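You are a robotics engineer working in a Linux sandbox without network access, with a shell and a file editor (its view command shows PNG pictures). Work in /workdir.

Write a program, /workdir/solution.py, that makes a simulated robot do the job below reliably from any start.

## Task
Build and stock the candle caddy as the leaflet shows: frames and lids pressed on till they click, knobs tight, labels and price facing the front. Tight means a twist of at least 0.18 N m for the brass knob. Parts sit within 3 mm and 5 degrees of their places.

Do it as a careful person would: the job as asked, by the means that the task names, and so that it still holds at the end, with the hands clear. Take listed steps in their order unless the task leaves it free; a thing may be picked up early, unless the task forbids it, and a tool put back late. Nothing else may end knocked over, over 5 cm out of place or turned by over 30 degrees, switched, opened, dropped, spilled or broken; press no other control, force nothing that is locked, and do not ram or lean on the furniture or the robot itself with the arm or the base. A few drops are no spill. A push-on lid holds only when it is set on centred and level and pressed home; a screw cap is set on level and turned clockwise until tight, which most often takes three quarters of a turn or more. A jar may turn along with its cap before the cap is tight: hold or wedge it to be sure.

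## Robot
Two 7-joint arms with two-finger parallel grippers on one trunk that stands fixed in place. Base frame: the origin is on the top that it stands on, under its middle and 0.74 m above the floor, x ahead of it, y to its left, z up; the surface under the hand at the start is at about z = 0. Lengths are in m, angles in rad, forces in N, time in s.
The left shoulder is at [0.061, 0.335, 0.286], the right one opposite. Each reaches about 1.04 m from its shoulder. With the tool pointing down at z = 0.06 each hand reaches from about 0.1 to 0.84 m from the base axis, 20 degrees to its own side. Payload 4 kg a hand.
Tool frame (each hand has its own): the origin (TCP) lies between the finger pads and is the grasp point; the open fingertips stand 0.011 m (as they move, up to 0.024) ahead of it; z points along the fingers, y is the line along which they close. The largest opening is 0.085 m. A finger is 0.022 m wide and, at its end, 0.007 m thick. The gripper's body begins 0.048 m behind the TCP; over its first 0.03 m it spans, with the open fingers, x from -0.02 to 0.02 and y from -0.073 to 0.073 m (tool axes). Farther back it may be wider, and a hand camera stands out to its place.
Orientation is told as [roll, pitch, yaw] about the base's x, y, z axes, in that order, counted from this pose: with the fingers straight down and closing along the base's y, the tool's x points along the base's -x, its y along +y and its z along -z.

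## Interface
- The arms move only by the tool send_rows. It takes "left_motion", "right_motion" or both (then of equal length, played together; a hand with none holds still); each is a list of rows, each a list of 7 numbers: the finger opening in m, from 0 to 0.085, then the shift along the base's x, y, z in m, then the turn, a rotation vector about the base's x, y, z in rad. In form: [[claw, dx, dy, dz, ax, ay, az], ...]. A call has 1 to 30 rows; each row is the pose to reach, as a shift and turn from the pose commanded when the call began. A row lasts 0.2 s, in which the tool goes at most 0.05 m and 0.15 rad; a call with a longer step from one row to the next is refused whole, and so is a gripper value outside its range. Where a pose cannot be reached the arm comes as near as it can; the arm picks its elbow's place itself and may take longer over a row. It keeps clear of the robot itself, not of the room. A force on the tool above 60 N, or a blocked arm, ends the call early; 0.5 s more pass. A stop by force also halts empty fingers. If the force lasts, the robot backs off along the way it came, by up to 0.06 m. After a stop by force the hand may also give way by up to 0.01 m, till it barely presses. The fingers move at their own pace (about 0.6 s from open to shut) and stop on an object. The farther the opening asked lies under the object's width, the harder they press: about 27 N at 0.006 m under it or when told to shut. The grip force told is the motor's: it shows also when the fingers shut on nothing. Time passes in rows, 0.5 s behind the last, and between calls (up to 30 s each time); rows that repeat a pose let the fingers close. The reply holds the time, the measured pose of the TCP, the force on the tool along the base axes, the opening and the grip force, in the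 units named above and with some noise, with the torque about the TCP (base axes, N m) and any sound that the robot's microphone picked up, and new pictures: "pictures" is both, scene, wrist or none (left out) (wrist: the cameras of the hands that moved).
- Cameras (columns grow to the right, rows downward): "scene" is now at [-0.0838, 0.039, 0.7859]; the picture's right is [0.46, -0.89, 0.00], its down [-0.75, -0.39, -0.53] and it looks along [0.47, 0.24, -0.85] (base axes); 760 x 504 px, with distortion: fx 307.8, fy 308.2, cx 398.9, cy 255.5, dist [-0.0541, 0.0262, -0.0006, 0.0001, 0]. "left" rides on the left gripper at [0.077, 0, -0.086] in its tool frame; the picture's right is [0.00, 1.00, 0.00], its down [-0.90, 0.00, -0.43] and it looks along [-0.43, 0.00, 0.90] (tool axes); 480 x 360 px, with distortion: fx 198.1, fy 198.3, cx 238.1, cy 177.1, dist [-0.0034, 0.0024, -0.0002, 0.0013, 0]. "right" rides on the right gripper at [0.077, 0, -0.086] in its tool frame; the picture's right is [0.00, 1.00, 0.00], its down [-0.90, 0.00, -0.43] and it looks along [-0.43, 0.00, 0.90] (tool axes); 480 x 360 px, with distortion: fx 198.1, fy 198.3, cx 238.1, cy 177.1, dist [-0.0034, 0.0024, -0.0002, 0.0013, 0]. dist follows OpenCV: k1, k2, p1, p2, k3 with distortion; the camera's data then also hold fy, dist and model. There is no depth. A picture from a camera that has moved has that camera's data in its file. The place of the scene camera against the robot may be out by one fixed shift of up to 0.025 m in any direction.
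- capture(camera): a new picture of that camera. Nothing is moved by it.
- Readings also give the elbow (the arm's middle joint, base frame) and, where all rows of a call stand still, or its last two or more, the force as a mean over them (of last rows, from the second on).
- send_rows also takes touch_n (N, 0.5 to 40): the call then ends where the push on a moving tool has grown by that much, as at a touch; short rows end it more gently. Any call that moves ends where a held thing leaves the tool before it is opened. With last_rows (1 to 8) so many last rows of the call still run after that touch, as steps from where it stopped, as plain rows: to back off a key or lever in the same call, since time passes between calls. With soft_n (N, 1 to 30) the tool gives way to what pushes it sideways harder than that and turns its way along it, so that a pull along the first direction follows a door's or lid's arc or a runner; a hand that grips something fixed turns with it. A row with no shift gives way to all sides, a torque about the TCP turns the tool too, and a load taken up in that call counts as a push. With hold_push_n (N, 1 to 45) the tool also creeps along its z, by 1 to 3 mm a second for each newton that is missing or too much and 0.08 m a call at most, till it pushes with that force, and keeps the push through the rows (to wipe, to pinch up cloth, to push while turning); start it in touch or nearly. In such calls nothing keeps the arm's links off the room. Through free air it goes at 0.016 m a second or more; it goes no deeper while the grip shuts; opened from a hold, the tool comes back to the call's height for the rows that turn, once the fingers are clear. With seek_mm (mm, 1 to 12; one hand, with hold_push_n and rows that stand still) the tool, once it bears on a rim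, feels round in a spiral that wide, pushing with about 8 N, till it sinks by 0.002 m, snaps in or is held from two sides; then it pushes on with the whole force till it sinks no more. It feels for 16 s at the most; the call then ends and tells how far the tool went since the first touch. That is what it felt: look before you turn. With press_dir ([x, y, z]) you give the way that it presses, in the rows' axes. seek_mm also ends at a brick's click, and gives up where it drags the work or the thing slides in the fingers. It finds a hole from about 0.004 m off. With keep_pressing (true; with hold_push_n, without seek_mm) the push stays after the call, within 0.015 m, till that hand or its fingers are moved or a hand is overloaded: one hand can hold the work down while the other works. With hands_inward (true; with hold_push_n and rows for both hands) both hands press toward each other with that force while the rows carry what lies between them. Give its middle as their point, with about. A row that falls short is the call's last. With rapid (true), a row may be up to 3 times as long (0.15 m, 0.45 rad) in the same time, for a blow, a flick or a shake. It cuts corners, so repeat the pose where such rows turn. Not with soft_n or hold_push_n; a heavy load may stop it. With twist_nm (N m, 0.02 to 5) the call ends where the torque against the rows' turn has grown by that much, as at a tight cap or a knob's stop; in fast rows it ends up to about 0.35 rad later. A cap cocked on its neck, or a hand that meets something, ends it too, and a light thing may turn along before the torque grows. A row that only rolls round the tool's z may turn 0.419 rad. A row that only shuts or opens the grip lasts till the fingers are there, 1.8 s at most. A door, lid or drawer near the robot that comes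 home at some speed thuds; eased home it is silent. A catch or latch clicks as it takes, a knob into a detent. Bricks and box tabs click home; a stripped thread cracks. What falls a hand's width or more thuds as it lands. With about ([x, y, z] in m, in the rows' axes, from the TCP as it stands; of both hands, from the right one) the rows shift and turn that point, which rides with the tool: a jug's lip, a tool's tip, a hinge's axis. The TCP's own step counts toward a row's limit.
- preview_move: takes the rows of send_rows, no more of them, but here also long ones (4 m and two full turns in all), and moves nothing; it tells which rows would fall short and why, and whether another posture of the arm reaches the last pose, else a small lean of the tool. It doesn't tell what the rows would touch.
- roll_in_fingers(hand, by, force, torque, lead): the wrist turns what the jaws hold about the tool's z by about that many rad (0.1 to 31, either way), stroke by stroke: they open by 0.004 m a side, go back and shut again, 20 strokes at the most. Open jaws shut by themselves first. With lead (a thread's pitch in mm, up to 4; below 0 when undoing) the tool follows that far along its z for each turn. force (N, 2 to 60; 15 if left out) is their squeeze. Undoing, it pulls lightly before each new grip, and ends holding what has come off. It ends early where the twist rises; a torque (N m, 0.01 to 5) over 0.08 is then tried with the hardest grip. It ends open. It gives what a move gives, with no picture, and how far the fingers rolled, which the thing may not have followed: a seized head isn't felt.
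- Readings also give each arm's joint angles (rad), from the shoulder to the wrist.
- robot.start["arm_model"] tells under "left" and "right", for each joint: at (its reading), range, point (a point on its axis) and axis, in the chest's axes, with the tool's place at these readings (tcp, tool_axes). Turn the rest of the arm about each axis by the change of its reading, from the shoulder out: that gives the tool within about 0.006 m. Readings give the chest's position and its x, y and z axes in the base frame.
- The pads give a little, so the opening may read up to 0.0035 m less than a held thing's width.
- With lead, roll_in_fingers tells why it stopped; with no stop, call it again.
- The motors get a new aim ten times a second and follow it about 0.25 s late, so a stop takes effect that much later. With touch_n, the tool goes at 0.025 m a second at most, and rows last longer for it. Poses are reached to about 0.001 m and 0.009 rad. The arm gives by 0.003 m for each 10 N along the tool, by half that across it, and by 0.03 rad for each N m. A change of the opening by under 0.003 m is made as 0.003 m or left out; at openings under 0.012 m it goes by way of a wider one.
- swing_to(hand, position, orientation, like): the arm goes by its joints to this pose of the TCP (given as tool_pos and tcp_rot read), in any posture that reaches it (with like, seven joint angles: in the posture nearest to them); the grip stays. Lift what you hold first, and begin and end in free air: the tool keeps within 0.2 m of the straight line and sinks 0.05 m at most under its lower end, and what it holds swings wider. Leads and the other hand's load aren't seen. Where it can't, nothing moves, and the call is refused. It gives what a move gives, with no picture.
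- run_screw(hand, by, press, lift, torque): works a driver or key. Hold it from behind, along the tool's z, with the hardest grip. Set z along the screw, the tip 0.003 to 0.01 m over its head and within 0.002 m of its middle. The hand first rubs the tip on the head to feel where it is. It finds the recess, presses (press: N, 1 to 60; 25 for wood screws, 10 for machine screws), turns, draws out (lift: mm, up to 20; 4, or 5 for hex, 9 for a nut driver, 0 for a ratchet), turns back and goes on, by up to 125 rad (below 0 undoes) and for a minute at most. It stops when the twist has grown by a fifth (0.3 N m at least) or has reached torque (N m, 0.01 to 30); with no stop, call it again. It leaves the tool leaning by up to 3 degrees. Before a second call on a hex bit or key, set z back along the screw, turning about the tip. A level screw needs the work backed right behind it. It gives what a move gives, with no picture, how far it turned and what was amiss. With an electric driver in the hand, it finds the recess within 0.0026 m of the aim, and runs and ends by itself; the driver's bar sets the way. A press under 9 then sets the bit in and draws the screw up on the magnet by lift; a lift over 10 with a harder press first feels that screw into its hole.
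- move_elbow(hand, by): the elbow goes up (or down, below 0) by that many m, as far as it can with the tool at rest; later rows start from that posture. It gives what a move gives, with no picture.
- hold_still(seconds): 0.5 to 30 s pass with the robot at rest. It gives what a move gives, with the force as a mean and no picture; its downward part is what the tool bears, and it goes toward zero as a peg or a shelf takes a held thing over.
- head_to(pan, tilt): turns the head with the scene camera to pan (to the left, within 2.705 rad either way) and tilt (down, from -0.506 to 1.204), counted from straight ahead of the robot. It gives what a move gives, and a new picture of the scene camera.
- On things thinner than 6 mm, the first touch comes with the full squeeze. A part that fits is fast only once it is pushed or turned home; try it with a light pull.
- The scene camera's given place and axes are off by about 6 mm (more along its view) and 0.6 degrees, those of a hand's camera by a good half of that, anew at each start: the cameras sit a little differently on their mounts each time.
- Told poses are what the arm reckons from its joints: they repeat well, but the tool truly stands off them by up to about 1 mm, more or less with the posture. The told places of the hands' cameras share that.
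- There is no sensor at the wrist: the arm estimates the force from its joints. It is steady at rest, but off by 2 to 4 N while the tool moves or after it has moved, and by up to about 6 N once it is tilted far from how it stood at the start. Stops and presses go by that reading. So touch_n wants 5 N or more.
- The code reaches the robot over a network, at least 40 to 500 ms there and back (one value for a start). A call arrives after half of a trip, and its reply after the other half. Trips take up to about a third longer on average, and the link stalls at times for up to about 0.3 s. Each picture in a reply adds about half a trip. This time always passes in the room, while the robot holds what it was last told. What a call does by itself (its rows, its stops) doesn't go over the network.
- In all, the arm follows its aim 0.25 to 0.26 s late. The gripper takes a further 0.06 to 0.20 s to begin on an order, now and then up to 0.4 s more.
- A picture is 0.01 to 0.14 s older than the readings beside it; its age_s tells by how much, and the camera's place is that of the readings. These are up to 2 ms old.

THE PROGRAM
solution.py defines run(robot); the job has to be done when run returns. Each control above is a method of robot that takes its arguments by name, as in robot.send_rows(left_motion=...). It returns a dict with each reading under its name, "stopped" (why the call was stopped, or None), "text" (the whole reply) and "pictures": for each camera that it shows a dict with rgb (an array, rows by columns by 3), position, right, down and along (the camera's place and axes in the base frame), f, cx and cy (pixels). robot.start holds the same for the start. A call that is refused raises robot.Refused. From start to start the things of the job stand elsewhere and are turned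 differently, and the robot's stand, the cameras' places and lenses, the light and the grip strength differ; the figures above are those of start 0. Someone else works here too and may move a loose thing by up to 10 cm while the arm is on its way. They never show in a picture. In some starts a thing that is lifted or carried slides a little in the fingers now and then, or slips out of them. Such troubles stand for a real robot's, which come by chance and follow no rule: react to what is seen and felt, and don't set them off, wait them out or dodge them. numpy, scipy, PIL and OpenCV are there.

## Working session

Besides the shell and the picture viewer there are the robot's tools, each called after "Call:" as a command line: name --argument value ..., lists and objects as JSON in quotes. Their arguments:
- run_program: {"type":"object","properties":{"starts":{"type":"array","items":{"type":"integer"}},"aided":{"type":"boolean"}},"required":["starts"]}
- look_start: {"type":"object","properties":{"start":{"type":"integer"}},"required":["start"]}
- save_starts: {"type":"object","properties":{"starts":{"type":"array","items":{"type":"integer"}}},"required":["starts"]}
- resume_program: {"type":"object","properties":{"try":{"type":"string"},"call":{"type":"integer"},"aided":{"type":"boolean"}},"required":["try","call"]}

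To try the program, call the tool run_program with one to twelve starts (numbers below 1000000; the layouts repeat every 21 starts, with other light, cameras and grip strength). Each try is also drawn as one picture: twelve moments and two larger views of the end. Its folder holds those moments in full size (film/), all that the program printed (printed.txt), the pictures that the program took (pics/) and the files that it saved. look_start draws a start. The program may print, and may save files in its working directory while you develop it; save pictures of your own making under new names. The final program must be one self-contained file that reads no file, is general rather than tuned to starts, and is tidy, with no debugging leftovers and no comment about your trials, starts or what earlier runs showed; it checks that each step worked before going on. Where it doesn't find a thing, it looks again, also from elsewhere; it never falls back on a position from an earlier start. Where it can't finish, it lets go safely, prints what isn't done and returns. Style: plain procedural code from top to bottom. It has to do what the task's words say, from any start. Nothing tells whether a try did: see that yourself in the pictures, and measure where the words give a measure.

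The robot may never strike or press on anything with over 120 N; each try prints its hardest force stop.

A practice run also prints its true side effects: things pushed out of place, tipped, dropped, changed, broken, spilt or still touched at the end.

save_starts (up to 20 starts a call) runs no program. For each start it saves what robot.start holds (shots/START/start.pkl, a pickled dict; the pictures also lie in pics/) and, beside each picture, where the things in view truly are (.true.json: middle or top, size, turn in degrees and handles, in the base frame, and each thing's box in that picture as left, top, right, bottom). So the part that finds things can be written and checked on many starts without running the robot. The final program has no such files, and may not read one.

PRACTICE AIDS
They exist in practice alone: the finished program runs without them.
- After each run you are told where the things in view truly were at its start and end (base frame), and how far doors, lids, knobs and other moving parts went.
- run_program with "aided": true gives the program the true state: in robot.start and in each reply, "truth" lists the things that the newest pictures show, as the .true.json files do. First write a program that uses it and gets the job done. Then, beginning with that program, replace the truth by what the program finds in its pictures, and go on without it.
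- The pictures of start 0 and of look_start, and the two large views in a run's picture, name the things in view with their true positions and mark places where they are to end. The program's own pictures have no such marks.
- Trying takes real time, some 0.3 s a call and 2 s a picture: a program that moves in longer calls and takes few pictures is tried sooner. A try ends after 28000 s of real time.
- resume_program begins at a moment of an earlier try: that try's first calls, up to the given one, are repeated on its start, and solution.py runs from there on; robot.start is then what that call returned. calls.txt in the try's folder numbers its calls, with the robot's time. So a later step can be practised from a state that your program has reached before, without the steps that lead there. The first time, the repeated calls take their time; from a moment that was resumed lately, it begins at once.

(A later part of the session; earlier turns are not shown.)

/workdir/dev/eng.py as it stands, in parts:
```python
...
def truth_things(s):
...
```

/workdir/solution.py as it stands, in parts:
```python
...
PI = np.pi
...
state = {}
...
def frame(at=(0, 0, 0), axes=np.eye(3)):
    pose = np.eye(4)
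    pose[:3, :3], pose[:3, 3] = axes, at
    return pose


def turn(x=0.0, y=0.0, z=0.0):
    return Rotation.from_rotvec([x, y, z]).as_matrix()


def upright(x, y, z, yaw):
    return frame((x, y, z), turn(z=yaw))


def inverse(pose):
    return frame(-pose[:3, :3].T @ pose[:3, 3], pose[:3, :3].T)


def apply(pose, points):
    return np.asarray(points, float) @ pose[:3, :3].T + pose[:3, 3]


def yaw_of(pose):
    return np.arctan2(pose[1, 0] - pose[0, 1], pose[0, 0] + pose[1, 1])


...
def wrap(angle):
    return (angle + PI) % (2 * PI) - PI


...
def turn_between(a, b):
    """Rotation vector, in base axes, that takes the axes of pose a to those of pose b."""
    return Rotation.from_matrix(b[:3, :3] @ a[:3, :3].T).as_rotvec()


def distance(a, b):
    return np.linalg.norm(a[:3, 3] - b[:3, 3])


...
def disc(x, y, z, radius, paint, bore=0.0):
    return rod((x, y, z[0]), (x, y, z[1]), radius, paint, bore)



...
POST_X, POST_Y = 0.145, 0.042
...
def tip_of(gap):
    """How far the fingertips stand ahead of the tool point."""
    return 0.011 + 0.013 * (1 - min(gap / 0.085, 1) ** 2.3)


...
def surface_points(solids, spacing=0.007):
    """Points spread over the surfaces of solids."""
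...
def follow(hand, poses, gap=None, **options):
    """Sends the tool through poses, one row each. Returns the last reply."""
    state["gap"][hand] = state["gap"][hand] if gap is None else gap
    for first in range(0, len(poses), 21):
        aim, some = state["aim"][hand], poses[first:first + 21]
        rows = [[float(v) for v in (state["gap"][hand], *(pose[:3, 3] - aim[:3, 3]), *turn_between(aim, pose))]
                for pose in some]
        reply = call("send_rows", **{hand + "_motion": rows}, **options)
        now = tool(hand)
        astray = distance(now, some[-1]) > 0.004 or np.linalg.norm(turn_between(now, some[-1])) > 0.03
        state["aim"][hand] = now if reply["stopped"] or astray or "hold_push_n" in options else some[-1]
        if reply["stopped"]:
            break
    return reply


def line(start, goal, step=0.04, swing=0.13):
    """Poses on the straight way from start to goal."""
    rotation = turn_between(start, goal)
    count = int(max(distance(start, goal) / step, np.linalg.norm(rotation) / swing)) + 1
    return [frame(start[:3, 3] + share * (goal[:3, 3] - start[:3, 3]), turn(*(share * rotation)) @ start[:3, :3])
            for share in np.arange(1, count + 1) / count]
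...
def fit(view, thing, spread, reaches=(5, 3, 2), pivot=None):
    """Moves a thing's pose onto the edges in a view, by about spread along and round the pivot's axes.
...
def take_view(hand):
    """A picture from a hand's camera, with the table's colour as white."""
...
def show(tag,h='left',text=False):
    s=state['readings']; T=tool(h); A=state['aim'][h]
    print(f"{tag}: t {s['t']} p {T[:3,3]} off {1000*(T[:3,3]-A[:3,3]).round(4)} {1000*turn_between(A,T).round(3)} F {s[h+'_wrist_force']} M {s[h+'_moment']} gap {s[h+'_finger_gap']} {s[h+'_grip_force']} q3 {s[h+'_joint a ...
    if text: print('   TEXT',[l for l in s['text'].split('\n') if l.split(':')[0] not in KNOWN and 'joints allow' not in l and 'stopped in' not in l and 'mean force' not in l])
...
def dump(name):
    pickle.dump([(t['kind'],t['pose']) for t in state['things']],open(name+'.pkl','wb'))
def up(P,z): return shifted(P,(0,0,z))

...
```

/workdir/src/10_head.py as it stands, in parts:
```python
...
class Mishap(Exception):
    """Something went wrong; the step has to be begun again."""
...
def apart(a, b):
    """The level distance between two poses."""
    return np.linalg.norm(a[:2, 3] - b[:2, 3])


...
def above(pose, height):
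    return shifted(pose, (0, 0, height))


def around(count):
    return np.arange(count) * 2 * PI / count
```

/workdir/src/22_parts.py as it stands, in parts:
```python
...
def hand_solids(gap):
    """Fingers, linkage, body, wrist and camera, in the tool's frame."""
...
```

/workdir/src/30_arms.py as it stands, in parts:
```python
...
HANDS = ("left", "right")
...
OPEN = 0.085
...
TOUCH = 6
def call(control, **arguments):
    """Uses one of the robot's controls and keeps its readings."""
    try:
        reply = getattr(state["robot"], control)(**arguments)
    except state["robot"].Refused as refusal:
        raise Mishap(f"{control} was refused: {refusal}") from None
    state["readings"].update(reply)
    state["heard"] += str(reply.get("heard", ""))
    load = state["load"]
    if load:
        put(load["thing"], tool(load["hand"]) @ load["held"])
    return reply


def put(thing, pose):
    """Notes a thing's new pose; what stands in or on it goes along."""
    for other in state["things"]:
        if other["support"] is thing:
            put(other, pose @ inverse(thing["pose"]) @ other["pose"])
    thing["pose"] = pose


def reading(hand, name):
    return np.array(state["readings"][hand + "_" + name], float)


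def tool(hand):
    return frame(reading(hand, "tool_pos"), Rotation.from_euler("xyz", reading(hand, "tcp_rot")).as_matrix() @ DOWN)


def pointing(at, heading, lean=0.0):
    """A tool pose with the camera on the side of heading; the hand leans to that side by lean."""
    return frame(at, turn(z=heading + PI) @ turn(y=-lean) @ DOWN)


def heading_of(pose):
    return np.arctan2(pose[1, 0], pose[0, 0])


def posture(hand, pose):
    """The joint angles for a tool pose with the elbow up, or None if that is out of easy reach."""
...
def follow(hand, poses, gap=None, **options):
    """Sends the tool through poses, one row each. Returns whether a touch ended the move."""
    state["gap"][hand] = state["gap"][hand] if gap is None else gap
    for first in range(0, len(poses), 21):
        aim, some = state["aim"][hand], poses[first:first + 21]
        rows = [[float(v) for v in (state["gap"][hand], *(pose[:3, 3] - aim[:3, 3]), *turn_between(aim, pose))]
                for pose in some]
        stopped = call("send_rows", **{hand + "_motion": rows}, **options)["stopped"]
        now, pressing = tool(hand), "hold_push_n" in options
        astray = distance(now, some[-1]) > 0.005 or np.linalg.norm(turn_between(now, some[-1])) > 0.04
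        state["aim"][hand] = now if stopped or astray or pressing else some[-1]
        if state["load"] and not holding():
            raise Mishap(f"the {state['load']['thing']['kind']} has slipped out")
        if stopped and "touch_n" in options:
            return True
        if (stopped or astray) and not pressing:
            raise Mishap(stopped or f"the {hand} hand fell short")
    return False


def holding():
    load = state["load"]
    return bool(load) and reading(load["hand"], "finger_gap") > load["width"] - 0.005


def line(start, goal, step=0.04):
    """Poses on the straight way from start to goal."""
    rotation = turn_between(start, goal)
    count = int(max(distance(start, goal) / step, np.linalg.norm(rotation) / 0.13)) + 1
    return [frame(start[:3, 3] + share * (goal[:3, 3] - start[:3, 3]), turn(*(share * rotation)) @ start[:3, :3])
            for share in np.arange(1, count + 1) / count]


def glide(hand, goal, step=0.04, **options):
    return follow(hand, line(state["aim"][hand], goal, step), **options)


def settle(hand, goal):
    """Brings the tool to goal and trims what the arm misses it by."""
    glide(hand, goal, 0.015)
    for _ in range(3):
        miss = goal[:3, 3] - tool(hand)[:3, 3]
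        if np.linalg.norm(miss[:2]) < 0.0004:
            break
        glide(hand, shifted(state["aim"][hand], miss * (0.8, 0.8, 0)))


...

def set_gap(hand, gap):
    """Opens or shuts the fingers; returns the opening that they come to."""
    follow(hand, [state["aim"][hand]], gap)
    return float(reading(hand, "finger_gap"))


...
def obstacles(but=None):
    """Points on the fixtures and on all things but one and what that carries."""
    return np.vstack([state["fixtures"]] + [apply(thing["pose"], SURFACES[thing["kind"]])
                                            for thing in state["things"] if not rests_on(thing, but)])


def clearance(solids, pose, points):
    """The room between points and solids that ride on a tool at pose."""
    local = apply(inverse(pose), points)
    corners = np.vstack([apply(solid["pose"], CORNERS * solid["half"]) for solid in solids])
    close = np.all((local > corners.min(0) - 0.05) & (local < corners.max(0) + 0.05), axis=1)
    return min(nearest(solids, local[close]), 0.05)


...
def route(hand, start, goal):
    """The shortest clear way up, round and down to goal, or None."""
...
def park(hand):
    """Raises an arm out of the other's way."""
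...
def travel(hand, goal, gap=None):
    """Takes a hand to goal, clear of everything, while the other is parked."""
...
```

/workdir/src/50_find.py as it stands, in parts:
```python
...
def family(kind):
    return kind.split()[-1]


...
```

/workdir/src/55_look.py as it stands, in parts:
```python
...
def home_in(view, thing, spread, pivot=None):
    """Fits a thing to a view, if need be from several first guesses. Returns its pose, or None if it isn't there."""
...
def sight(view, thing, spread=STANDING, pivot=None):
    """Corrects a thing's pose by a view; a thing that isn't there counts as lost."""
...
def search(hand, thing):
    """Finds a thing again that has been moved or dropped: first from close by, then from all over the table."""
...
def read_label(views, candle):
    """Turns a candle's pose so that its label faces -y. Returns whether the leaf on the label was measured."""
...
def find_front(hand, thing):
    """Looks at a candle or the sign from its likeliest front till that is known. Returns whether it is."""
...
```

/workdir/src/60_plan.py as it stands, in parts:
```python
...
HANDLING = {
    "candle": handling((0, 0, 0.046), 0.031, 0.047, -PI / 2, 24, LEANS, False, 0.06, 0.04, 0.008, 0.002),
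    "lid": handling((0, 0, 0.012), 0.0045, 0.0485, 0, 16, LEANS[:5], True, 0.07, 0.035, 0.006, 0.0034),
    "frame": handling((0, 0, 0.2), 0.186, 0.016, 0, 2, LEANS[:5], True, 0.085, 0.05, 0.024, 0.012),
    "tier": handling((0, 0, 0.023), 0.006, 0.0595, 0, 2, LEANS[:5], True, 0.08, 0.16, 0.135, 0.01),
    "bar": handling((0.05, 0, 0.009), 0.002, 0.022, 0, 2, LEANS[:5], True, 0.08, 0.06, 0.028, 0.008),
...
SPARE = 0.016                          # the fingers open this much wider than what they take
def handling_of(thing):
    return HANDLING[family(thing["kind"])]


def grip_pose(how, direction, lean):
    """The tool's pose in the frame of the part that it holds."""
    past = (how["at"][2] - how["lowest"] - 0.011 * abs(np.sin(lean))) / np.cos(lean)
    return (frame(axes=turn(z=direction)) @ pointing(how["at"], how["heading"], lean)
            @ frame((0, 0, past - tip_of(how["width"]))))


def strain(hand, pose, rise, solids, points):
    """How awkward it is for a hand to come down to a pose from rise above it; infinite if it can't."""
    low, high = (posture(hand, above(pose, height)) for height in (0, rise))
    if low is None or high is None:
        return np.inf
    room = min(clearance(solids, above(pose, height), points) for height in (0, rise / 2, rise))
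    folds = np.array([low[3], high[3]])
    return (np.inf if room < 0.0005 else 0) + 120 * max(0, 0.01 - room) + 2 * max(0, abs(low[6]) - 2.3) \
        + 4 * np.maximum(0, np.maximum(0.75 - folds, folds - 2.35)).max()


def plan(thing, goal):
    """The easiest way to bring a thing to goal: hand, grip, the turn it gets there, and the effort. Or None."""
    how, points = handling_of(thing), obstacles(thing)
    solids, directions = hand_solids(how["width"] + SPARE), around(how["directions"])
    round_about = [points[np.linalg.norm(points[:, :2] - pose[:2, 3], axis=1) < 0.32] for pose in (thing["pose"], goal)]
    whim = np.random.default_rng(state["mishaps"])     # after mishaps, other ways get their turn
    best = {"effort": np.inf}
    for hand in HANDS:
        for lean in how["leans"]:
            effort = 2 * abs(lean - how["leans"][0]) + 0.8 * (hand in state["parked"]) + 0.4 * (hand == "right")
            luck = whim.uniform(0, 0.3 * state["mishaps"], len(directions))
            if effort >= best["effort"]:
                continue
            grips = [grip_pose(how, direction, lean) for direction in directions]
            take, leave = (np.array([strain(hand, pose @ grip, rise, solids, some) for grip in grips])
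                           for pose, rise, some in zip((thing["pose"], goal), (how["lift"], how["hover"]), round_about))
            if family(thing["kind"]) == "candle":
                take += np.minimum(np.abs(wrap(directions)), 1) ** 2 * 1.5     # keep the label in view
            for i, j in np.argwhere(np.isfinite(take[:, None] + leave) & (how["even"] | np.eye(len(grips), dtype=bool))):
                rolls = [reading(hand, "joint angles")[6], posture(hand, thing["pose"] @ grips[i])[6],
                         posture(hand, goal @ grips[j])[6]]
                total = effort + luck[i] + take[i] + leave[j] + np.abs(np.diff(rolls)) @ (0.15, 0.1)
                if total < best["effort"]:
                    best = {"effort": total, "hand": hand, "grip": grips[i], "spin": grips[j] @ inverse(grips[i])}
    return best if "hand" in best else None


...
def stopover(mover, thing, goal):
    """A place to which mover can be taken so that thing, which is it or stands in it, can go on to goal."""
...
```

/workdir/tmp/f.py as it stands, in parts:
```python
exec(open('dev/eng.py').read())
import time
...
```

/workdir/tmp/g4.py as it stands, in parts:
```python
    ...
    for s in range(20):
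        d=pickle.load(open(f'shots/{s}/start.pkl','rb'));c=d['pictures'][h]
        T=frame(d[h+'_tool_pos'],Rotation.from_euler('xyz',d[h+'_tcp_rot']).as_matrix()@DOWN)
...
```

```bash
cd /workdir; python3 - <<'E'
p='/workdir/src/30_arms.py'; s=open(p).read()
a=s.index('        now, pressing = tool(hand)'); b=s.index('def holding')
s=s[:a]+'''        now = tool(hand)
        miss = max(distance(now, some[-1]), 0.1 * np.linalg.norm(turn_between(now, some[-1])))
        state["aim"][hand] = now if stopped or miss > 0.0015 else some[-1]
        if state["load"] and not holding():
            raise Mishap(f"the {state['load']['thing']['kind']} has slipped out")
        if stopped and "touch_n" in options:
            return True
        if (stopped or miss > 0.01) and "hold_push_n" not in options:
            raise Mishap(stopped or f"the {hand} hand fell short")
    return False


'''+s[b:]
a=s.index('def settle'); b=s.index('def set_gap')
s=s[:a]+'''def settle(hand, goal, point=(0, 0, 0)):
    """Trims what the arm misses goal by, as it shows at a point that rides with the tool."""
    for _ in range(4):
        miss, twist = apply(goal, point) - apply(tool(hand), point), turn_between(tool(hand), goal)
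        twist *= np.linalg.norm(twist) > 0.006
        if np.linalg.norm(miss[:2]) < 0.0004 and not twist.any():
            break
        aim = state["aim"][hand]
        axes = turn(*(0.8 * twist)) @ aim[:3, :3]
        glide(hand, frame(apply(aim, point) + 0.8 * miss - axes @ point, axes))


def lower(hand, goal, **options):
    """Goes level to above goal and then down to it."""
    aim = state["aim"][hand]
    over = above(goal, max(0, aim[2, 3] - goal[2, 3]))
    return follow(hand, line(aim, over) + line(over, goal, 0.02), **options)


def rise(hand, by):
    glide(hand, above(state["aim"][hand], by), 0.02)


'''+s[b:]
open(p,'w').write(s)
p='/workdir/src/60_plan.py'; s=open(p).read()
s=s.replace('def strain(hand, pose, rise, solids, points):','def strain(hand, pose, lift, solids, points):').replace('from rise above it','from lift above it').replace('(0, rise))','(0, lift))').replace('(0, rise / 2, rise)','(0, lift / 2, lift)').replace('pose @ grip, rise, solids','pose @ grip, lift, solids').replace('for pose, rise, some','for pose, lift, some')
open(p,'w').write(s)
E
cat > src/70_handle.py <<'E'

# ---------------------------------------------------------------- taking and setting down

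NEARBY = (0.002, 0.002, FIXED, FIXED, FIXED, 0.01)
IN_FINGERS = (0.0007, 0.0005, 0.005, 0.015, 0.04, 0.01)     # a load slides down, or swings between the pads
PROBES = [(0, 0, 0)] * 2 + [(r * np.cos(a), r * np.sin(a), 0) for r in (0.0012, 0.0022) for a in around(4) + 350 * r]


def place_of(support, seat):
    return support["pose"] @ seat if support else seat


def fetch(thing, goal):
    """Takes a thing up with a grip in which it can be set down at goal."""
    how, hand = handling_of(thing), None
    opening = min(OPEN, how["width"] + SPARE)
    for looks in range(4):
        way = plan(thing, goal)
        if way is None or looks == 3:
            raise Mishap(f"the {thing['kind']} cannot be taken as it stands")
        grasp = thing["pose"] @ way["grip"]
        if hand == way["hand"] and np.linalg.norm(turn_between(tool(hand), grasp)) < 0.45:
            break
        hand = way["hand"]
        travel(hand, above(grasp, how["lift"]), opening)
        view = take_view(hand)
        sight(view, thing)
        for other in state["things"]:
            if other is not thing and not other["support"] and apart(other["pose"], thing["pose"]) < 0.11:
                pose = home_in(view, other, STANDING)
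                put(other, other["pose"] if pose is None else pose)
    if lower(hand, grasp, touch_n=TOUCH) and distance(tool(hand), grasp) > 0.003:
        rise(hand, above(grasp, how["lift"])[2, 3] - tool(hand)[2, 3])
        raise Mishap(f"something is in the way at the {thing['kind']}")
    settle(hand, grasp)
    width = set_gap(hand, max(0, how["width"] - 0.012))
    pose = home_in(take_view(hand), thing, NEARBY) if abs(width - how["width"]) < 0.003 else None
    if pose is None:
        set_gap(hand, opening)
        rise(hand, how["lift"])
        raise Mishap(f"the fingers have missed the {thing['kind']}")
    state["load"] = {"thing": thing, "hand": hand, "held": inverse(tool(hand)) @ pose, "width": width, "tries": 0,
                     "spin": way["spin"], "from": (thing["support"], inverse(place_of(thing["support"], np.eye(4))) @ pose)}
    thing["support"] = None
    rise(hand, how["lift"])


def check_load(view):
    """Measures how the load sits in the fingers now."""
    load = state["load"]
    thing, here = load["thing"], view["tool"]
    pose = home_in(view, thing, IN_FINGERS, pointing(here[:3, 3], heading_of(here)))
    if pose is None:
        raise Mishap(f"the {thing['kind']} has shifted in the fingers")
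    put(thing, pose)
    if family(thing["kind"]) == "candle":
        if not read_label([view], thing):
            thing["pose"] = pose
    load["held"] = inverse(here) @ thing["pose"]


def set_down(support, seat):
    """Lowers the load into its seat on a support, or onto the table, and keeps hold of it."""
    load = state["load"]
    hand, how, seat = load["hand"], handling_of(load["thing"]), seat @ load["spin"]
    travel(hand, above(place_of(support, seat) @ inverse(load["held"]), how["hover"]))
    for probe in PROBES:
        view = take_view(hand)
        check_load(view)
        if support:
            sight(view, support, NEARBY, place_of(support, seat))
        goal = place_of(support, seat @ frame(probe)) @ inverse(load["held"])
        over = above(goal, how["entry"] + 0.004)
        if not lower(hand, over, touch_n=TOUCH):
            settle(hand, over, load["held"][:3, 3])
            glide(hand, above(state["aim"][hand], -how["entry"] - 0.01), 0.02, touch_n=TOUCH)
        if tool(hand)[2, 3] - goal[2, 3] < how["depth"]:
            return seat
        rise(hand, goal[2, 3] + how["hover"] - tool(hand)[2, 3])
    raise Mishap(f"the {load['thing']['kind']} does not go into its place")


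def let_go(support, seat):
    """Opens the fingers on a load that stands in its seat, and takes the hand up."""
    load, state["load"] = state["load"], None
    thing, how = load["thing"], handling_of(load["thing"])
    put(thing, place_of(support, seat))
    thing["support"] = support
    set_gap(load["hand"], min(OPEN, how["width"] + SPARE))
    rise(load["hand"], how["lift"])


def put_back():
    """Returns the load to where it was taken from."""
    support, seat = state["load"]["from"]
    state["load"]["spin"] = np.eye(4)
    let_go(support, set_down(support, seat))


def recover():
    """Sorts out what a mishap has left: a load that is gone or will not go in, and things that are lost."""
    load = state["load"]
    if load and not holding():
        state["load"], thing = None, load["thing"]
        put(thing, upright(*thing["pose"][:2, 3], 0, yaw_of(thing["pose"])))
        thing["lost"] = True
    for thing in state["things"]:
        if thing.get("lost"):
            search(state["load"]["hand"] if state["load"] else "left", thing)
    if state["load"]:
        load["tries"] += 1
        if load["tries"] > 1:
            put_back()


def persist(action, *arguments):
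    """Does something, and begins it anew after a mishap."""
    for state["mishaps"] in range(8):
        try:
            recover()
            return action(*arguments)
        except Mishap as mishap:
            print(f"Trying again: {mishap}")
            last = mishap
    raise last
E
cat > src/80_steps.py <<'E'

# ---------------------------------------------------------------- the steps of the leaflet

# Name, kind of part, what it goes on, and where on that.
STEPS = [("left lower candle", "brown candle", "base", (-0.085, 0, 0.0117)),
         ("middle lower candle", "green candle", "base", (0, 0, 0.0117)),
         ("right lower candle", "brown candle", "base", (0.085, 0, 0.0117)),
         ("left lower lid", "lid", "left lower candle", (0, 0, 0.0565)),
         ("middle lower lid", "lid", "middle lower candle", (0, 0, 0.0565)),
         ("right lower lid", "lid", "right lower candle", (0, 0, 0.0565)),
         ("left frame", "frame", "base", (-POST_X, 0, 0.012)),
         ("right frame", "frame", "base", (POST_X, 0, 0.012)),
         ("upper tier", "tier", "base", (0, 0, 0.1277)),
         ("left upper candle", "green candle", "upper tier", (-0.05, 0, 0.003)),
         ("right upper candle", "brown candle", "upper tier", (0.05, 0, 0.003)),
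         ("left upper lid", "lid", "left upper candle", (0, 0, 0.0565)),
         ("right upper lid", "lid", "right upper candle", (0, 0, 0.0565)),
         ("handle bar", "bar", "base", (0, 0, 0.2345)),
         ("left knob", "knob", "left frame", (0, 0, 0.2385)),
         ("right knob", "knob", "right frame", (0, 0, 0.2385)),
         ("price sign", "sign", "base", (0, -0.0576, 0.008))]


def press_home(hand, forces):
    """Pushes straight down, harder and harder, till a click has been heard. Returns whether it was."""
    for force in forces:
        if "snap" not in state["heard"]:
            follow(hand, [state["aim"][hand]] * 10, hold_push_n=force, press_dir=[0, 0, -1])
    return "snap" in state["heard"]


def press_lid(hand, lid):
    """Presses on the middle of a lid with the shut fingertips."""
    axes = state["aim"][hand][:3, :3]
    edge = np.array([-0.011 * np.sign(axes[2, 0].round(1)), 0, tip_of(0)])
    set_gap(hand, 0)
    lower(hand, frame(apply(lid["pose"], (0, 0, 0.022)) - axes @ edge, axes), touch_n=TOUCH)
    clicked = press_home(hand, (24, 36))
    rise(hand, 0.05)
    return clicked


def screw_on(hand, goal):
    """Runs a knob down its stud till it is tight; goal is the tool's pose on the tight knob."""
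    load, state["load"] = state["load"], None
    tight = 0
    for _ in range(8):
        glide(hand, above(goal, max(0, tool(hand)[2, 3] - goal[2, 3])))
        stopped = call("roll_in_fingers", hand=hand, by=1 if tight else 16, force=20, lead=1.0,
                       torque=0.32 if tight else 0.25)["stopped"]
        state["aim"][hand], state["gap"][hand] = tool(hand), float(reading(hand, "finger_gap"))
        goal = frame(goal[:3, 3], tool(hand)[:3, :3])
        if tight:
            break
        tight = "twist" in str(stopped) and tool(hand)[2, 3] < goal[2, 3] + 0.002
    state["load"] = load
    return tight


def carry(thing, place):
    """Takes a thing to another place on the table."""
    if not state["load"]:
        fetch(thing, place)
    let_go(None, set_down(None, place))


def take_up(thing, goal):
    """Gets a part into a hand that can set it at goal, if need be by way of another place on the table."""
    if thing["kind"] == "sign" or family(thing["kind"]) == "candle":
        if not thing.get("front"):
            thing["front"] = find_front("left", thing)
    if plan(thing, goal) is None:
        mover = thing["support"] if thing["kind"] == "sign" and thing["support"] else thing
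        if mover is not thing:
            mover.setdefault("home", mover["pose"])
        carry(mover, stopover(mover, thing, goal))
    fetch(thing, goal)


def install(thing, support, seat):
    """Brings a part to its seat, makes it fast there and looks whether it sits right."""
    kind = family(thing["kind"])
    if state["load"] and state["load"]["thing"] is not thing:
        put_back()
    if not state["load"]:
        take_up(thing, support["pose"] @ seat)
    hand, state["heard"] = state["load"]["hand"], ""
    seat = set_down(support, seat)
    goal = support["pose"] @ seat
    if kind == "frame" and not press_home(hand, (24, 36)):
        rise(hand, HANDLING["frame"]["hover"])
        raise Mishap("the frame does not click")
    tight = kind != "knob" or screw_on(hand, frame(goal[:3, 3] + (0, 0, 0.028), tool(hand)[:3, :3]))
    let_go(support, seat)
    view = take_view(hand)
    pose = home_in(view, thing, NEARBY)
    if kind in ("frame", "knob") and tight:
        return
    thing["support"] = None
    if pose is None:
        thing["lost"] = True
        raise Mishap(f"the {kind} has not stayed in its place")
    put(thing, pose)
    if kind == "candle" and not (read_label([view], thing) or find_front(hand, thing)):
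        raise Mishap("the candle's label is not to be seen")
    if not tight or apart(thing["pose"], goal) > 0.003 or abs(turn_between(thing["pose"], goal)[2]) > 0.05:
        raise Mishap(f"the {kind} does not sit right")
    if kind == "lid" and not press_lid(hand, thing):
        raise Mishap("the lid does not click")
    thing["support"] = support


def easiest(kind, goal, used):
    """The unused part of a kind that is easiest to bring to goal."""
    spare = [thing for thing in state["things"] if thing["kind"] == kind and not any(thing is part for part in used)]
    return spare[0] if len(spare) == 1 else min(
        spare, key=lambda thing: (plan(thing, goal) or {"effort": np.inf})["effort"])
E
cat > src/90_run.py <<'E'


def begin(robot):
    """Notes what is known before the robot has looked round."""
    start = robot.start
    state.update(robot=robot, readings=dict(start), things=[], load=None, heard="", parked=set(), mishaps=0)
    state["shoulder"] = {hand: np.array([0.06, side * 0.33, 0.286]) for hand, side in zip(HANDS, (1, -1))}
    state["aim"] = {hand: tool(hand) for hand in HANDS}
    state["gap"] = {hand: OPEN for hand in HANDS}
    state["mount"] = {hand: np.eye(4) for hand in HANDS}
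    state["fixtures"] = surface_points([disc(x, y, (0, 0.36), 0.05, "unknown") for x, y, _ in state["shoulder"].values()]
                                       + [disc(-0.03, 0, (0, 0.7), 0.06, "unknown")], 0.015)


def withdraw():
    """Sets down whatever is still held, and takes both hands clear."""
    load = state["load"]
    for last_resort in (False, True):
        try:
            if state["load"] and holding():
                if last_resort:
                    glide(load["hand"], above(tool(load["hand"]), -load["thing"]["pose"][2, 3] - 0.01), touch_n=TOUCH)
                    let_go(None, load["thing"]["pose"])
                else:
                    put_back()
        except Mishap as mishap:
            print(f"While letting go: {mishap}")
    state["load"] = None
    for hand in HANDS:
        try:
            park(hand)
        except Mishap as mishap:
            print(f"While taking the {hand} hand clear: {mishap}")


def run(robot):
    begin(robot)
    done = {}
    try:
        persist(survey)
        done["base"] = next(thing for thing in state["things"] if thing["kind"] == "base")
        for hand in HANDS[::-1]:
            persist(calibrate, hand, done["base"])
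        for name, kind, support, at in STEPS:
            part = easiest(kind, done[support]["pose"] @ frame(at), done.values())
            persist(install, part, done[support], frame(at))
            done[name] = part
        for thing in state["things"]:
            if "home" in thing:
                persist(carry, thing, thing["home"])
        print("The caddy is built and stocked.")
    except Mishap as mishap:
        print(f"Stopped: {mishap}. Not done: {', '.join(step[0] for step in STEPS if step[0] not in done) or 'tidying up'}.")
    withdraw()
E
cat > dev/log.py <<'E'


# ---- development logging
import time as _time, pickle as _pickle, traceback as _tb, os as _os, sys as _sys
np.set_printoptions(precision=4,suppress=True,linewidth=200)
_log=open('log.txt','w'); _G=globals(); _S={'calls':0,'truth':[],'last':{},'t0':_time.time(),'depth':0}
_NAMES={'caddy base':'base','upper tier':'tier','wooden handle bar':'bar','small brown candle':'brown candle','small green candle':'green candle','chalk price sign':'sign','end frame':'frame','brass knob':'knob','small candle lid':'lid'}
def _L(*a): print(*a,file=_log,flush=True)
def _pp(P): return f"{(1000*P[:3,3]).round(1)} {np.degrees(Rotation.from_matrix(P[:3,:3]).as_euler('xyz')).round(1)}"
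def _wrapf(name):
    def deco(f):
        inner=_G[name]; _G[name]=lambda *a,**k: f(inner,*a,**k)
    return deco
_minit=Mishap.__init__
def _mi(self,*a):
    _minit(self,*a); _L('!!! MISHAP',a,'call',_S['calls'],' < '.join(f.name for f in _tb.extract_stack()[::-1] if f.name[0] not in '_<')[:120])
Mishap.__init__=_mi
@_wrapf('call')
def _call(inner,control,**k):
    _S['calls']+=1; r=inner(control,**k)
    if 'truth' in r and r.get('pictures'): _S['truth']=r['truth']['things'] if isinstance(r['truth'],dict) else r['truth']
    if control in('capture','hold_still') and not r.get('heard'): return r
    h=k.get('hand') or ('right' if 'right_motion' in k else 'left'); rows=k.get(h+'_motion',[]); s=state['readings']
    opts={a:b for a,b in k.items() if a not in(h+'_motion','hand','position','orientation','like','press_dir')}
    _L(f"  #{_S['calls']} t{s['t']:.0f} {h[0]} {control if control!='send_rows' else len(rows)} {opts or ''} p{(1000*tool(h)[:3,3]).round(1)} F{np.round(s[h+'_wrist_force'],0)} gap{1000*s[h+'_finger_gap']:.1f} q3 {s[h+'_joint angles'][2]:.2f} q7 {s[h+'_joint angles'][6]:.2f}",
       *( ['STOP',r['stopped'][:110]] if r.get('stopped') else []),*(['HEARD',r['heard']] if r.get('heard') else []))
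    odd=[l for l in r['text'].split('\n') if l.split(':')[0] not in _S['known'] and 'mean force' not in l and 'joints allow' not in l and 'stopped' not in l and l.strip()]
    if odd: _L('     TEXT',str(odd)[:400])
    return r
def _true(thing,pose):
    c=apply(pose,{'base':(0,-0.007,0)}.get(thing['kind'],(0,0,0)))
    T=[t for t in _S['truth'] if _NAMES.get(t['name'])==thing['kind']]
    if not T: return ''
    t=min(T,key=lambda t:np.hypot(t['centre'][0]-c[0],t['centre'][1]-c[1])+abs(t['foot_top_z'][0]-c[2]))
    dy=np.degrees(wrap(yaw_of(pose)-np.radians(t['yaw'])))
    if thing['kind'] in('frame','tier','bar'): dy=(dy+90)%180-90
    if thing['kind'] in('lid','knob'): dy=0
    return f"ERR {1000*(c[0]-t['centre'][0]):.1f} {1000*(c[1]-t['centre'][1]):.1f} {1000*(c[2]-t['foot_top_z'][0]):.1f} yaw {dy:.1f} tilt {t['tilt']}"
@_wrapf('take_view')
def _tv(inner,hand):
    v=inner(hand); v['call']=_S['calls']; v['hand']=hand
    _S.setdefault('views',[]).append(dict(call=v['call'],hand=hand,tool=v['tool'],gap=v['gap'],camera=v['camera'],truth=_S['truth'],things=[(t['kind'],t['pose']) for t in state['things']],load=state['load'] and [t is state['load']['thing'] for t in state['things']].index(True)))
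    return v
@_wrapf('fit')
def _fit(inner,*a,**k):
    r=inner(*a,**k); _S.setdefault('fits',[]).append(r); return r
@_wrapf('home_in')
def _hi(inner,view,thing,spread,pivot=None):
    _S['fits']=[]; P=inner(view,thing,spread,pivot); F=_S['fits']; b=max(F,key=lambda r:r[1]*min(r[2],30)); Q=thing['pose']
    A=(Q if pivot is None else pivot)[:3,:3].T
    _S.setdefault('hi',[]).append(dict(call=view.get('call'),index=[t is thing for t in state['things']].index(True),start=Q,spread=spread,pivot=pivot,result=P,things=[(t['kind'],t['pose']) for t in state['things']]))
    _L(f"    fit@{view.get('call')} {thing['kind']} {'HELD ' if spread is IN_FINGERS else ''}{'NONE ' if P is None else ''}q{b[1]:.2f} n{b[2]} x{len(F)} moved {(1000*A@(b[0][:3,3]-Q[:3,3])).round(1)} {(1000*A@turn_between(Q,b[0])).round(0)} at {(1000*b[0][:3,3]).round(1)}",_true(thing,b[0]))
    return P
for _n in('read_label','read_price'):
    @_wrapf(_n)
    def _rl(inner,views,thing):
        Q=thing['pose']; r=inner(views,thing); _L(f"    front@{views[-1].get('call')} {r} turned {np.degrees(turn_between(Q,thing['pose'])[2]):.1f} off camera {np.degrees(wrap(heading_of(views[-1]['tool'])-yaw_of(thing['pose'])+PI/2)):.0f}",_true(thing,thing['pose'])); return r
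@_wrapf('plan')
def _plan(inner,thing,goal):
    t=_time.time(); r=inner(thing,goal)
    _L(f"    plan {thing['kind']} {thing['pose'][:2,3].round(3)}",r and f"{r['hand']} e{r['effort']:.2f} head {np.degrees(heading_of(r['grip'])):.0f} lean {np.arccos(min(1,-r['grip'][2,2])):.1f}",f'{_time.time()-t:.1f}s'); return r
@_wrapf('calibrate')
def _cal(inner,hand,base):
    inner(hand,base); _L('  mount',hand,_pp(state['mount'][hand]),'base',_pp(base['pose']),_true(base,base['pose']))
@_wrapf('survey')
def _sv(inner):
    inner()
    for t in state['things']: _L('   ',t['kind'],_pp(t['pose']))
@_wrapf('persist')
def _per(inner,action,*a):
    if action is _G['install']:
        _L(f"== install {a[0]['kind']} call {_S['calls']} t{state['readings']['t']:.0f} real {_time.time()-_S['t0']:.0f} cpu {_time.process_time():.0f}")
    return inner(action,*a)
for _n in('fetch','set_down','let_go','search','stopover','put_back','press_lid','screw_on','find_front','withdraw'):
    def _mk(n):
        @_wrapf(n)
        def _w(inner,*a):
            _L(' -',n); return inner(*a)
    _mk(_n)
@_wrapf('easiest')
def _ea(inner,kind,goal,used):
    used=list(used); _os.makedirs('states',exist_ok=True)
    _pickle.dump(({k:v for k,v in state.items() if k not in('robot','readings')},used),open(f"states/{_S['calls']}.pkl",'wb'))
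    return inner(kind,goal,used)
@_wrapf('run')
def _run(inner,robot):
    _S['known']=set(robot.start)|{'taken','heard'}
    try: (_G.get('_experiment') or inner)(robot)
    finally:
        _pickle.dump((_S.get('views'),_S.get('hi')),open('views.pkl','wb'))
        _L(f"END calls {_S['calls']} t{state['readings']['t']:.0f} real {_time.time()-_S['t0']:.0f} cpu {_time.process_time():.0f}")
E
cat > dev/mk.sh <<'E'
#!/bin/bash
# mk.sh: final build; mk.sh log [experiment file]: with logging
cd /workdir
if [ -n "$1" ]; then cat src/*.py dev/log.py $2 > solution.py; else cat src/*.py > solution.py; fi
python3 -m py_compile solution.py && (python3 -m pyflakes solution.py 2>/dev/null | head)
E
cat > tmp/plan_test.py <<'E'
exec(open('dev/eng.py').read())
import time,sys,pickle
class R: pass
for s in map(int,sys.argv[1:]):
    r=R(); r.start=pickle.load(open(f'shots/{s}/start.pkl','rb')); begin(r)
    T=truth_things(s)
    for t in T: t['support']=None
    for t in T:
        if t['kind']=='frame': t['support']=[x for x in T if x['kind']=='rack'][0]
        if t['kind']=='sign': t['support']=[x for x in T if x['kind']=='stand'][0]
    state['things']=T; found=[t for t in T if not t['support']]
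    places = np.array([thing["pose"][:2, 3] for thing in found]); state["table"] = cv2.convexHull(places.astype(np.float32))
    beside = places[places[:, 1] > 0.39]; (near, right) = beside.min(0)
    state['fixtures']=np.vstack([state['fixtures'],[(near - 0.035 - 0.16 * share, y, 0.26 * share) for share in np.linspace(0,1,30) for y in np.arange(min(0.4, right - 0.04), 0.86, 0.01)]])
    state['parked']={'right'}
    done={'base':[t for t in T if t['kind']=='base'][0]}; out=[]; t0=time.time()
    for name,kind,sup,at in STEPS:
        goal=done[sup]['pose']@frame(at)
        try: part=easiest(kind,goal,done.values())
        except ValueError: out.append('missing'); continue
        w=plan(part,goal); o=family(kind)[:2]+':'
        if w is None:
            m=part['support'] if kind=='sign' else part
            try: put(m,stopover(m,part,goal)); w=plan(part,goal); o+=f'RELAY{m["pose"][:2,3].round(2)}'
            except Mishap as e: out.append(o+'FAIL'); put(part,goal); part['support']=done[sup]; done[name]=part; continue
        h=w['hand']; how=handling_of(part)
        o+=f"{h[0]}{w['effort']:.1f}"+(f"/{np.arccos(min(1,-w['grip'][2,2])):.1f}" if w['grip'][2,2]>-0.99 else '')
        state['parked']={HANDS[h=='left']}
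        G=part['pose']@w['grip']; state['readings'][h+'_joint angles']=posture(h,G)
        state['load']=dict(thing=part,hand=h,held=inverse(w['grip']),width=how['width']); part['support']=None
        rt=route(h,above(G,how['lift']),above(goal@w['spin']@w['grip'],how['hover']))
        o+=' NOROUTE' if rt is None else f"^{max(p[2,3] for p in rt):.2f}"
        state['load']=None; put(part,goal@w['spin']); part['support']=done[sup]; done[name]=part; out.append(o)
    print(s,f'{time.time()-t0:.0f}s',' '.join(out),flush=True)
E
dev/mk.sh log; (python3 tmp/plan_test.py 0 1 2 3 4 5 6 7 8 9 > tmp/p1.txt 2>&1 &  python3 tmp/plan_test.py 10 11 12 13 14 15 16 17 18 19 > tmp/p2.txt 2>&1; wait); cat tmp/p1.txt tmp/p2.txt
```

```text
0 5s ca:l0.3^0.17 ca:l0.2^0.14 ca:l0.1^0.14 li:l0.1^0.16 li:l0.1^0.16 li:l0.6/0.2^0.16 fr:l0.0 NOROUTE fr:l0.1^0.36 ti:l0.1^0.34 ca:l0.2^0.28 ca:l0.2^0.31 missing missing ba:l0.9/0.4^0.32 kn:l0.1^0.32 kn:l0.2^0.32 si:l1.5/0.2^0.11
1 12s ca:l1.6^0.14 ca:l1.1^0.17 ca:l0.6^0.14 li:l0.1^0.16 li:l0.1^0.16 li:l0.1^0.16 fr:l0.3^0.33 fr:l0.1^0.30 ti:l0.1^0.34 ca:l0.6/0.2^0.31 ca:l0.3^0.31 missing missing ba:l0.8/0.2^0.32 kn:l0.1^0.32 kn:l0.1^0.32 si:RELAY[ 0.44 -0.02]r2.7/0.2^0.32
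2 6s ca:l0.3^0.17 ca:l0.3^0.17 ca:l0.1^0.14 li:l0.1^0.16 li:l0.1^0.16 li:l0.4^0.16 fr:l0.1^0.45 fr:l0.1^0.33 ti:l0.2^0.34 ca:l0.2^0.25 ca:l0.2^0.25 missing missing ba:l0.8/0.2 NOROUTE kn:l0.1^0.32 kn:l0.1^0.35 si:l1.5/0.2^0.11
3 7s ca:l0.3^0.17 ca:l0.3^0.14 ca:l0.1^0.17 li:l0.1^0.16 li:l0.1^0.16 li:l0.4^0.16 fr:l0.3^0.30 fr:l0.1^0.39 ti:l0.2^0.34 ca:l0.2^0.34 ca:l1.7/0.2^0.34 missing missing ba:l1.1/0.4^0.32 kn:l0.1^0.35 kn:l0.2^0.32 si:l1.5/0.2^0.11
4 8s ca:l0.4^0.17 ca:l0.6/0.2^0.14 ca:l0.5^0.17 li:l0.1^0.16 li:l0.1^0.16 li:l0.3^0.16 fr:l0.0^0.30 fr:l0.1^0.33 ti:l0.2^0.34 ca:l1.2^0.25 ca:l0.8^0.25 missing missing ba:l1.1/0.4^0.32 kn:l0.0^0.32 kn:l0.1^0.32 si:l1.6/0.2^0.11
5 11s ca:l0.2^0.14 ca:l0.1^0.14 ca:l0.0^0.14 li:l0.1^0.16 li:l0.1^0.16 li:l0.1^0.16 fr:l0.2^0.48 fr:l0.1^0.33 ti:l0.2^0.34 ca:l0.2^0.25 ca:l1.2^0.34 missing missing ba:FAIL kn:l0.2^0.32 kn:l0.1^0.32 si:l2.0/0.2^0.11
6 35s ca:l0.6^0.14 ca:l1.8/0.4^0.17 ca:l0.8/0.4^0.14 li:l0.1^0.16 li:l0.5/0.2^0.16 li:l0.7/0.2^0.16 fr:l0.1^0.30 fr:l0.6/0.2^0.36 ti:l0.3^0.34 ca:RELAY[ 0.36 -0.02]l0.3^0.34 ca:l1.1/0.4^0.26 missing missing ba:l1.7/0.2^0.32 kn:l0.1^0.32 kn:l0.1^0.32 si:l1.7/0.2^0.11
7 8s ca:l0.3^0.17 ca:l0.5^0.14 ca:l1.1^0.14 li:l0.1^0.16 li:l0.1^0.16 li:l0.7/0.2^0.16 fr:l0.4^0.30 fr:l0.1^0.33 ti:l0.2^0.34 ca:l0.2^0.25 ca:l1.5/0.2^0.25 missing missing ba:l0.9/0.2^0.32 kn:l0.1^0.32 kn:l0.1^0.32 si:l1.6/0.2^0.11
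8 5s ca:l0.3^0.14 ca:l0.5^0.17 ca:l0.2^0.14 li:l0.1^0.16 li:l0.1^0.16 li:l0.1^0.16 fr:l0.1^0.30 fr:l0.1^0.36 ti:l0.2^0.34 ca:l0.5^0.25 ca:l0.3^0.25 missing missing ba:l1.4/0.4^0.32 kn:l0.1^0.32 kn:l0.1^0.32 si:l1.5/0.2^0.11
9 12s ca:l1.5^0.14 ca:l0.9^0.17 ca:l0.6^0.17 li:l0.1^0.16 li:l0.1^0.16 li:l0.1^0.16 fr:l0.3^0.33 fr:l0.1^0.30 ti:l0.2^0.34 ca:l0.9/0.2^0.25 ca:l0.2^0.34 missing missing ba:l0.9/0.2^0.32 kn:l0.2^0.32 kn:l0.1^0.35 si:RELAY[ 0.36 -0.06]r2.7/0.2^0.29
10 11s ca:l0.4^0.14 ca:l0.7/0.2^0.14 ca:l0.5/0.2^0.14 li:l0.1^0.16 li:l0.4^0.16 li:l0.4/0.2^0.16 fr:l0.2^0.45 fr:l0.1^0.39 ti:l0.2^0.34 ca:l2.3/0.2^0.25 ca:l0.1^0.25 missing missing ba:FAIL kn:l0.1^0.35 kn:l0.1^0.32 si:l1.7/0.2^0.11
11 10s ca:l1.1^0.14 ca:l0.6^0.14 ca:l0.3^0.17 li:l0.1^0.16 li:l0.1^0.16 li:l0.1^0.16 fr:l0.1^0.33 fr:l0.0^0.30 ti:l0.1^0.34 ca:l0.6/0.2^0.25 ca:l0.1^0.25 missing missing ba:l0.9/0.2^0.32 kn:l0.1^0.32 kn:l0.0^0.32 si:RELAY[ 0.44 -0.06]r2.7/0.2^0.29
12 4s ca:l0.3^0.17 ca:l0.1^0.17 ca:l0.1^0.14 li:l0.1^0.16 li:l0.1^0.16 li:l0.1^0.16 fr:l0.1^0.36 fr:l0.2^0.33 ti:l0.2^0.34 ca:l0.2^0.34 ca:l0.1^0.34 missing missing ba:l0.9/0.2^0.32 kn:l0.1^0.32 kn:l0.1^0.32 si:l2.0/0.2^0.11
13 13s ca:l2.2/0.2^0.17 ca:l0.9^0.17 ca:l0.3^0.17 li:l0.6/0.2^0.16 li:l0.3^0.16 li:l0.2^0.16 fr:l0.3^0.33 fr:l0.0^0.30 ti:l0.2^0.34 ca:l1.2/0.2^0.25 ca:l0.2^0.25 missing missing ba:l1.0/0.4^0.32 kn:l0.1^0.32 kn:l0.1^0.32 si:RELAY[ 0.4  -0.02]r2.7/0.2^0.35
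Traceback (most recent call last):
  File "/workdir/tmp/plan_test.py", line 18, in <module>
    goal=done[sup]['pose']@frame(at)
         ~~~~^^^^^
KeyError: 'right upper candle'
```

```bash
cd /workdir; cat > tmp/setup.py <<'E'
exec(open('dev/eng.py').read())
import time,sys,pickle
class R: pass
def setup(s):
    r=R(); r.start=pickle.load(open(f'shots/{s}/start.pkl','rb')); begin(r)
    T=truth_things(s)
    for t in T: t['support']=None
    for t in T:
        if t['kind']=='frame': t['support']=[x for x in T if x['kind']=='rack'][0]
        if t['kind']=='sign': t['support']=[x for x in T if x['kind']=='stand'][0]
    state['things']=T; found=[t for t in T if not t['support']]
    places = np.array([thing["pose"][:2, 3] for thing in found]); state["table"] = cv2.convexHull(places.astype(np.float32))
    beside = places[places[:, 1] > 0.39]; (near, right) = beside.min(0)
    state['fixtures']=np.vstack([state['fixtures'],[(near - 0.035 - 0.16 * share, y, 0.26 * share) for share in np.linspace(0,1,30) for y in np.arange(min(0.4, right - 0.04), 0.86, 0.01)]])
    state['parked']={'right'}
    return T
E
cat > tmp/t.py <<'E'
exec(open('tmp/setup.py').read())
for s in (5,10):
    T=setup(s); b=[t for t in T if t['kind']=='bar'][0]; how=HANDLING['bar']; print(s,b['pose'][:3,3],np.degrees(yaw_of(b['pose'])))
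    pts=obstacles(b)
    for h in HANDS:
        for d in (0,PI):
            for lean in (-0.6,-0.4,-0.2,0,0.2,0.4,0.6):
                G=b['pose']@grip_pose(how,d,lean); w=G[:3,3]-0.31*G[:3,2]-state['shoulder'][h]
                print(h,round(d),lean,'reach',np.linalg.norm(w).round(3),posture(h,G) is not None,posture(h,above(G,0.08)) is not None,round(clearance(hand_solids(0.038),G,pts),3),'head-bearing',np.degrees(wrap(heading_of(G)-np.arctan2(w[1],w[0]))).round())
E
python3 tmp/t.py | head -30
```

```text
5 [0.212 0.377 0.   ] 81.0
left 0 -0.6 reach 0.158 False False -0.015 head-bearing 115.0
left 0 -0.4 reach 0.146 False False -0.014 head-bearing 93.0
left 0 -0.2 reach 0.159 False False -0.02 head-bearing 69.0
left 0 0 reach 0.193 False False -0.018 head-bearing 50.0
left 0 0.2 reach 0.238 False True -0.018 head-bearing 38.0
left 0 0.4 reach 0.288 True True -0.018 head-bearing 30.0
left 0 0.6 reach 0.339 True True -0.023 head-bearing 25.0
left 3 -0.6 reach 0.252 False False -0.021 head-bearing -146.0
left 3 -0.4 reach 0.208 False False -0.01 head-bearing -136.0
left 3 -0.2 reach 0.172 False False 0.009 head-bearing -121.0
left 3 0 reach 0.152 False False 0.025 head-bearing -98.0
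left 3 0.2 reach 0.156 False False 0.025 head-bearing -72.0
left 3 0.4 reach 0.181 False False 0.025 head-bearing -53.0
left 3 0.6 reach 0.22 False False 0.026 head-bearing -40.0
right 0 -0.6 reach 0.586 False True -0.015 head-bearing 4.0
right 0 -0.4 reach 0.645 True True -0.014 head-bearing 4.0
right 0 -0.2 reach 0.709 True False -0.02 head-bearing 3.0
right 0 0 reach 0.775 False False -0.018 head-bearing 3.0
right 0 0.2 reach 0.839 False False -0.018 head-bearing 3.0
right 0 0.4 reach 0.902 False False -0.018 head-bearing 3.0
right 0 0.6 reach 0.961 False False -0.023 head-bearing 2.0
right 3 -0.6 reach 0.861 False False -0.021 head-bearing -177.0
right 3 -0.4 reach 0.802 False False -0.01 head-bearing -177.0
right 3 -0.2 reach 0.74 False False 0.009 head-bearing -177.0
right 3 0 reach 0.675 False False 0.025 head-bearing -177.0
right 3 0.2 reach 0.61 False False 0.025 head-bearing -176.0
right 3 0.4 reach 0.546 False False 0.025 head-bearing -176.0
right 3 0.6 reach 0.486 False False 0.026 head-bearing -175.0
10 [0.161 0.358 0.   ] -88.0
```

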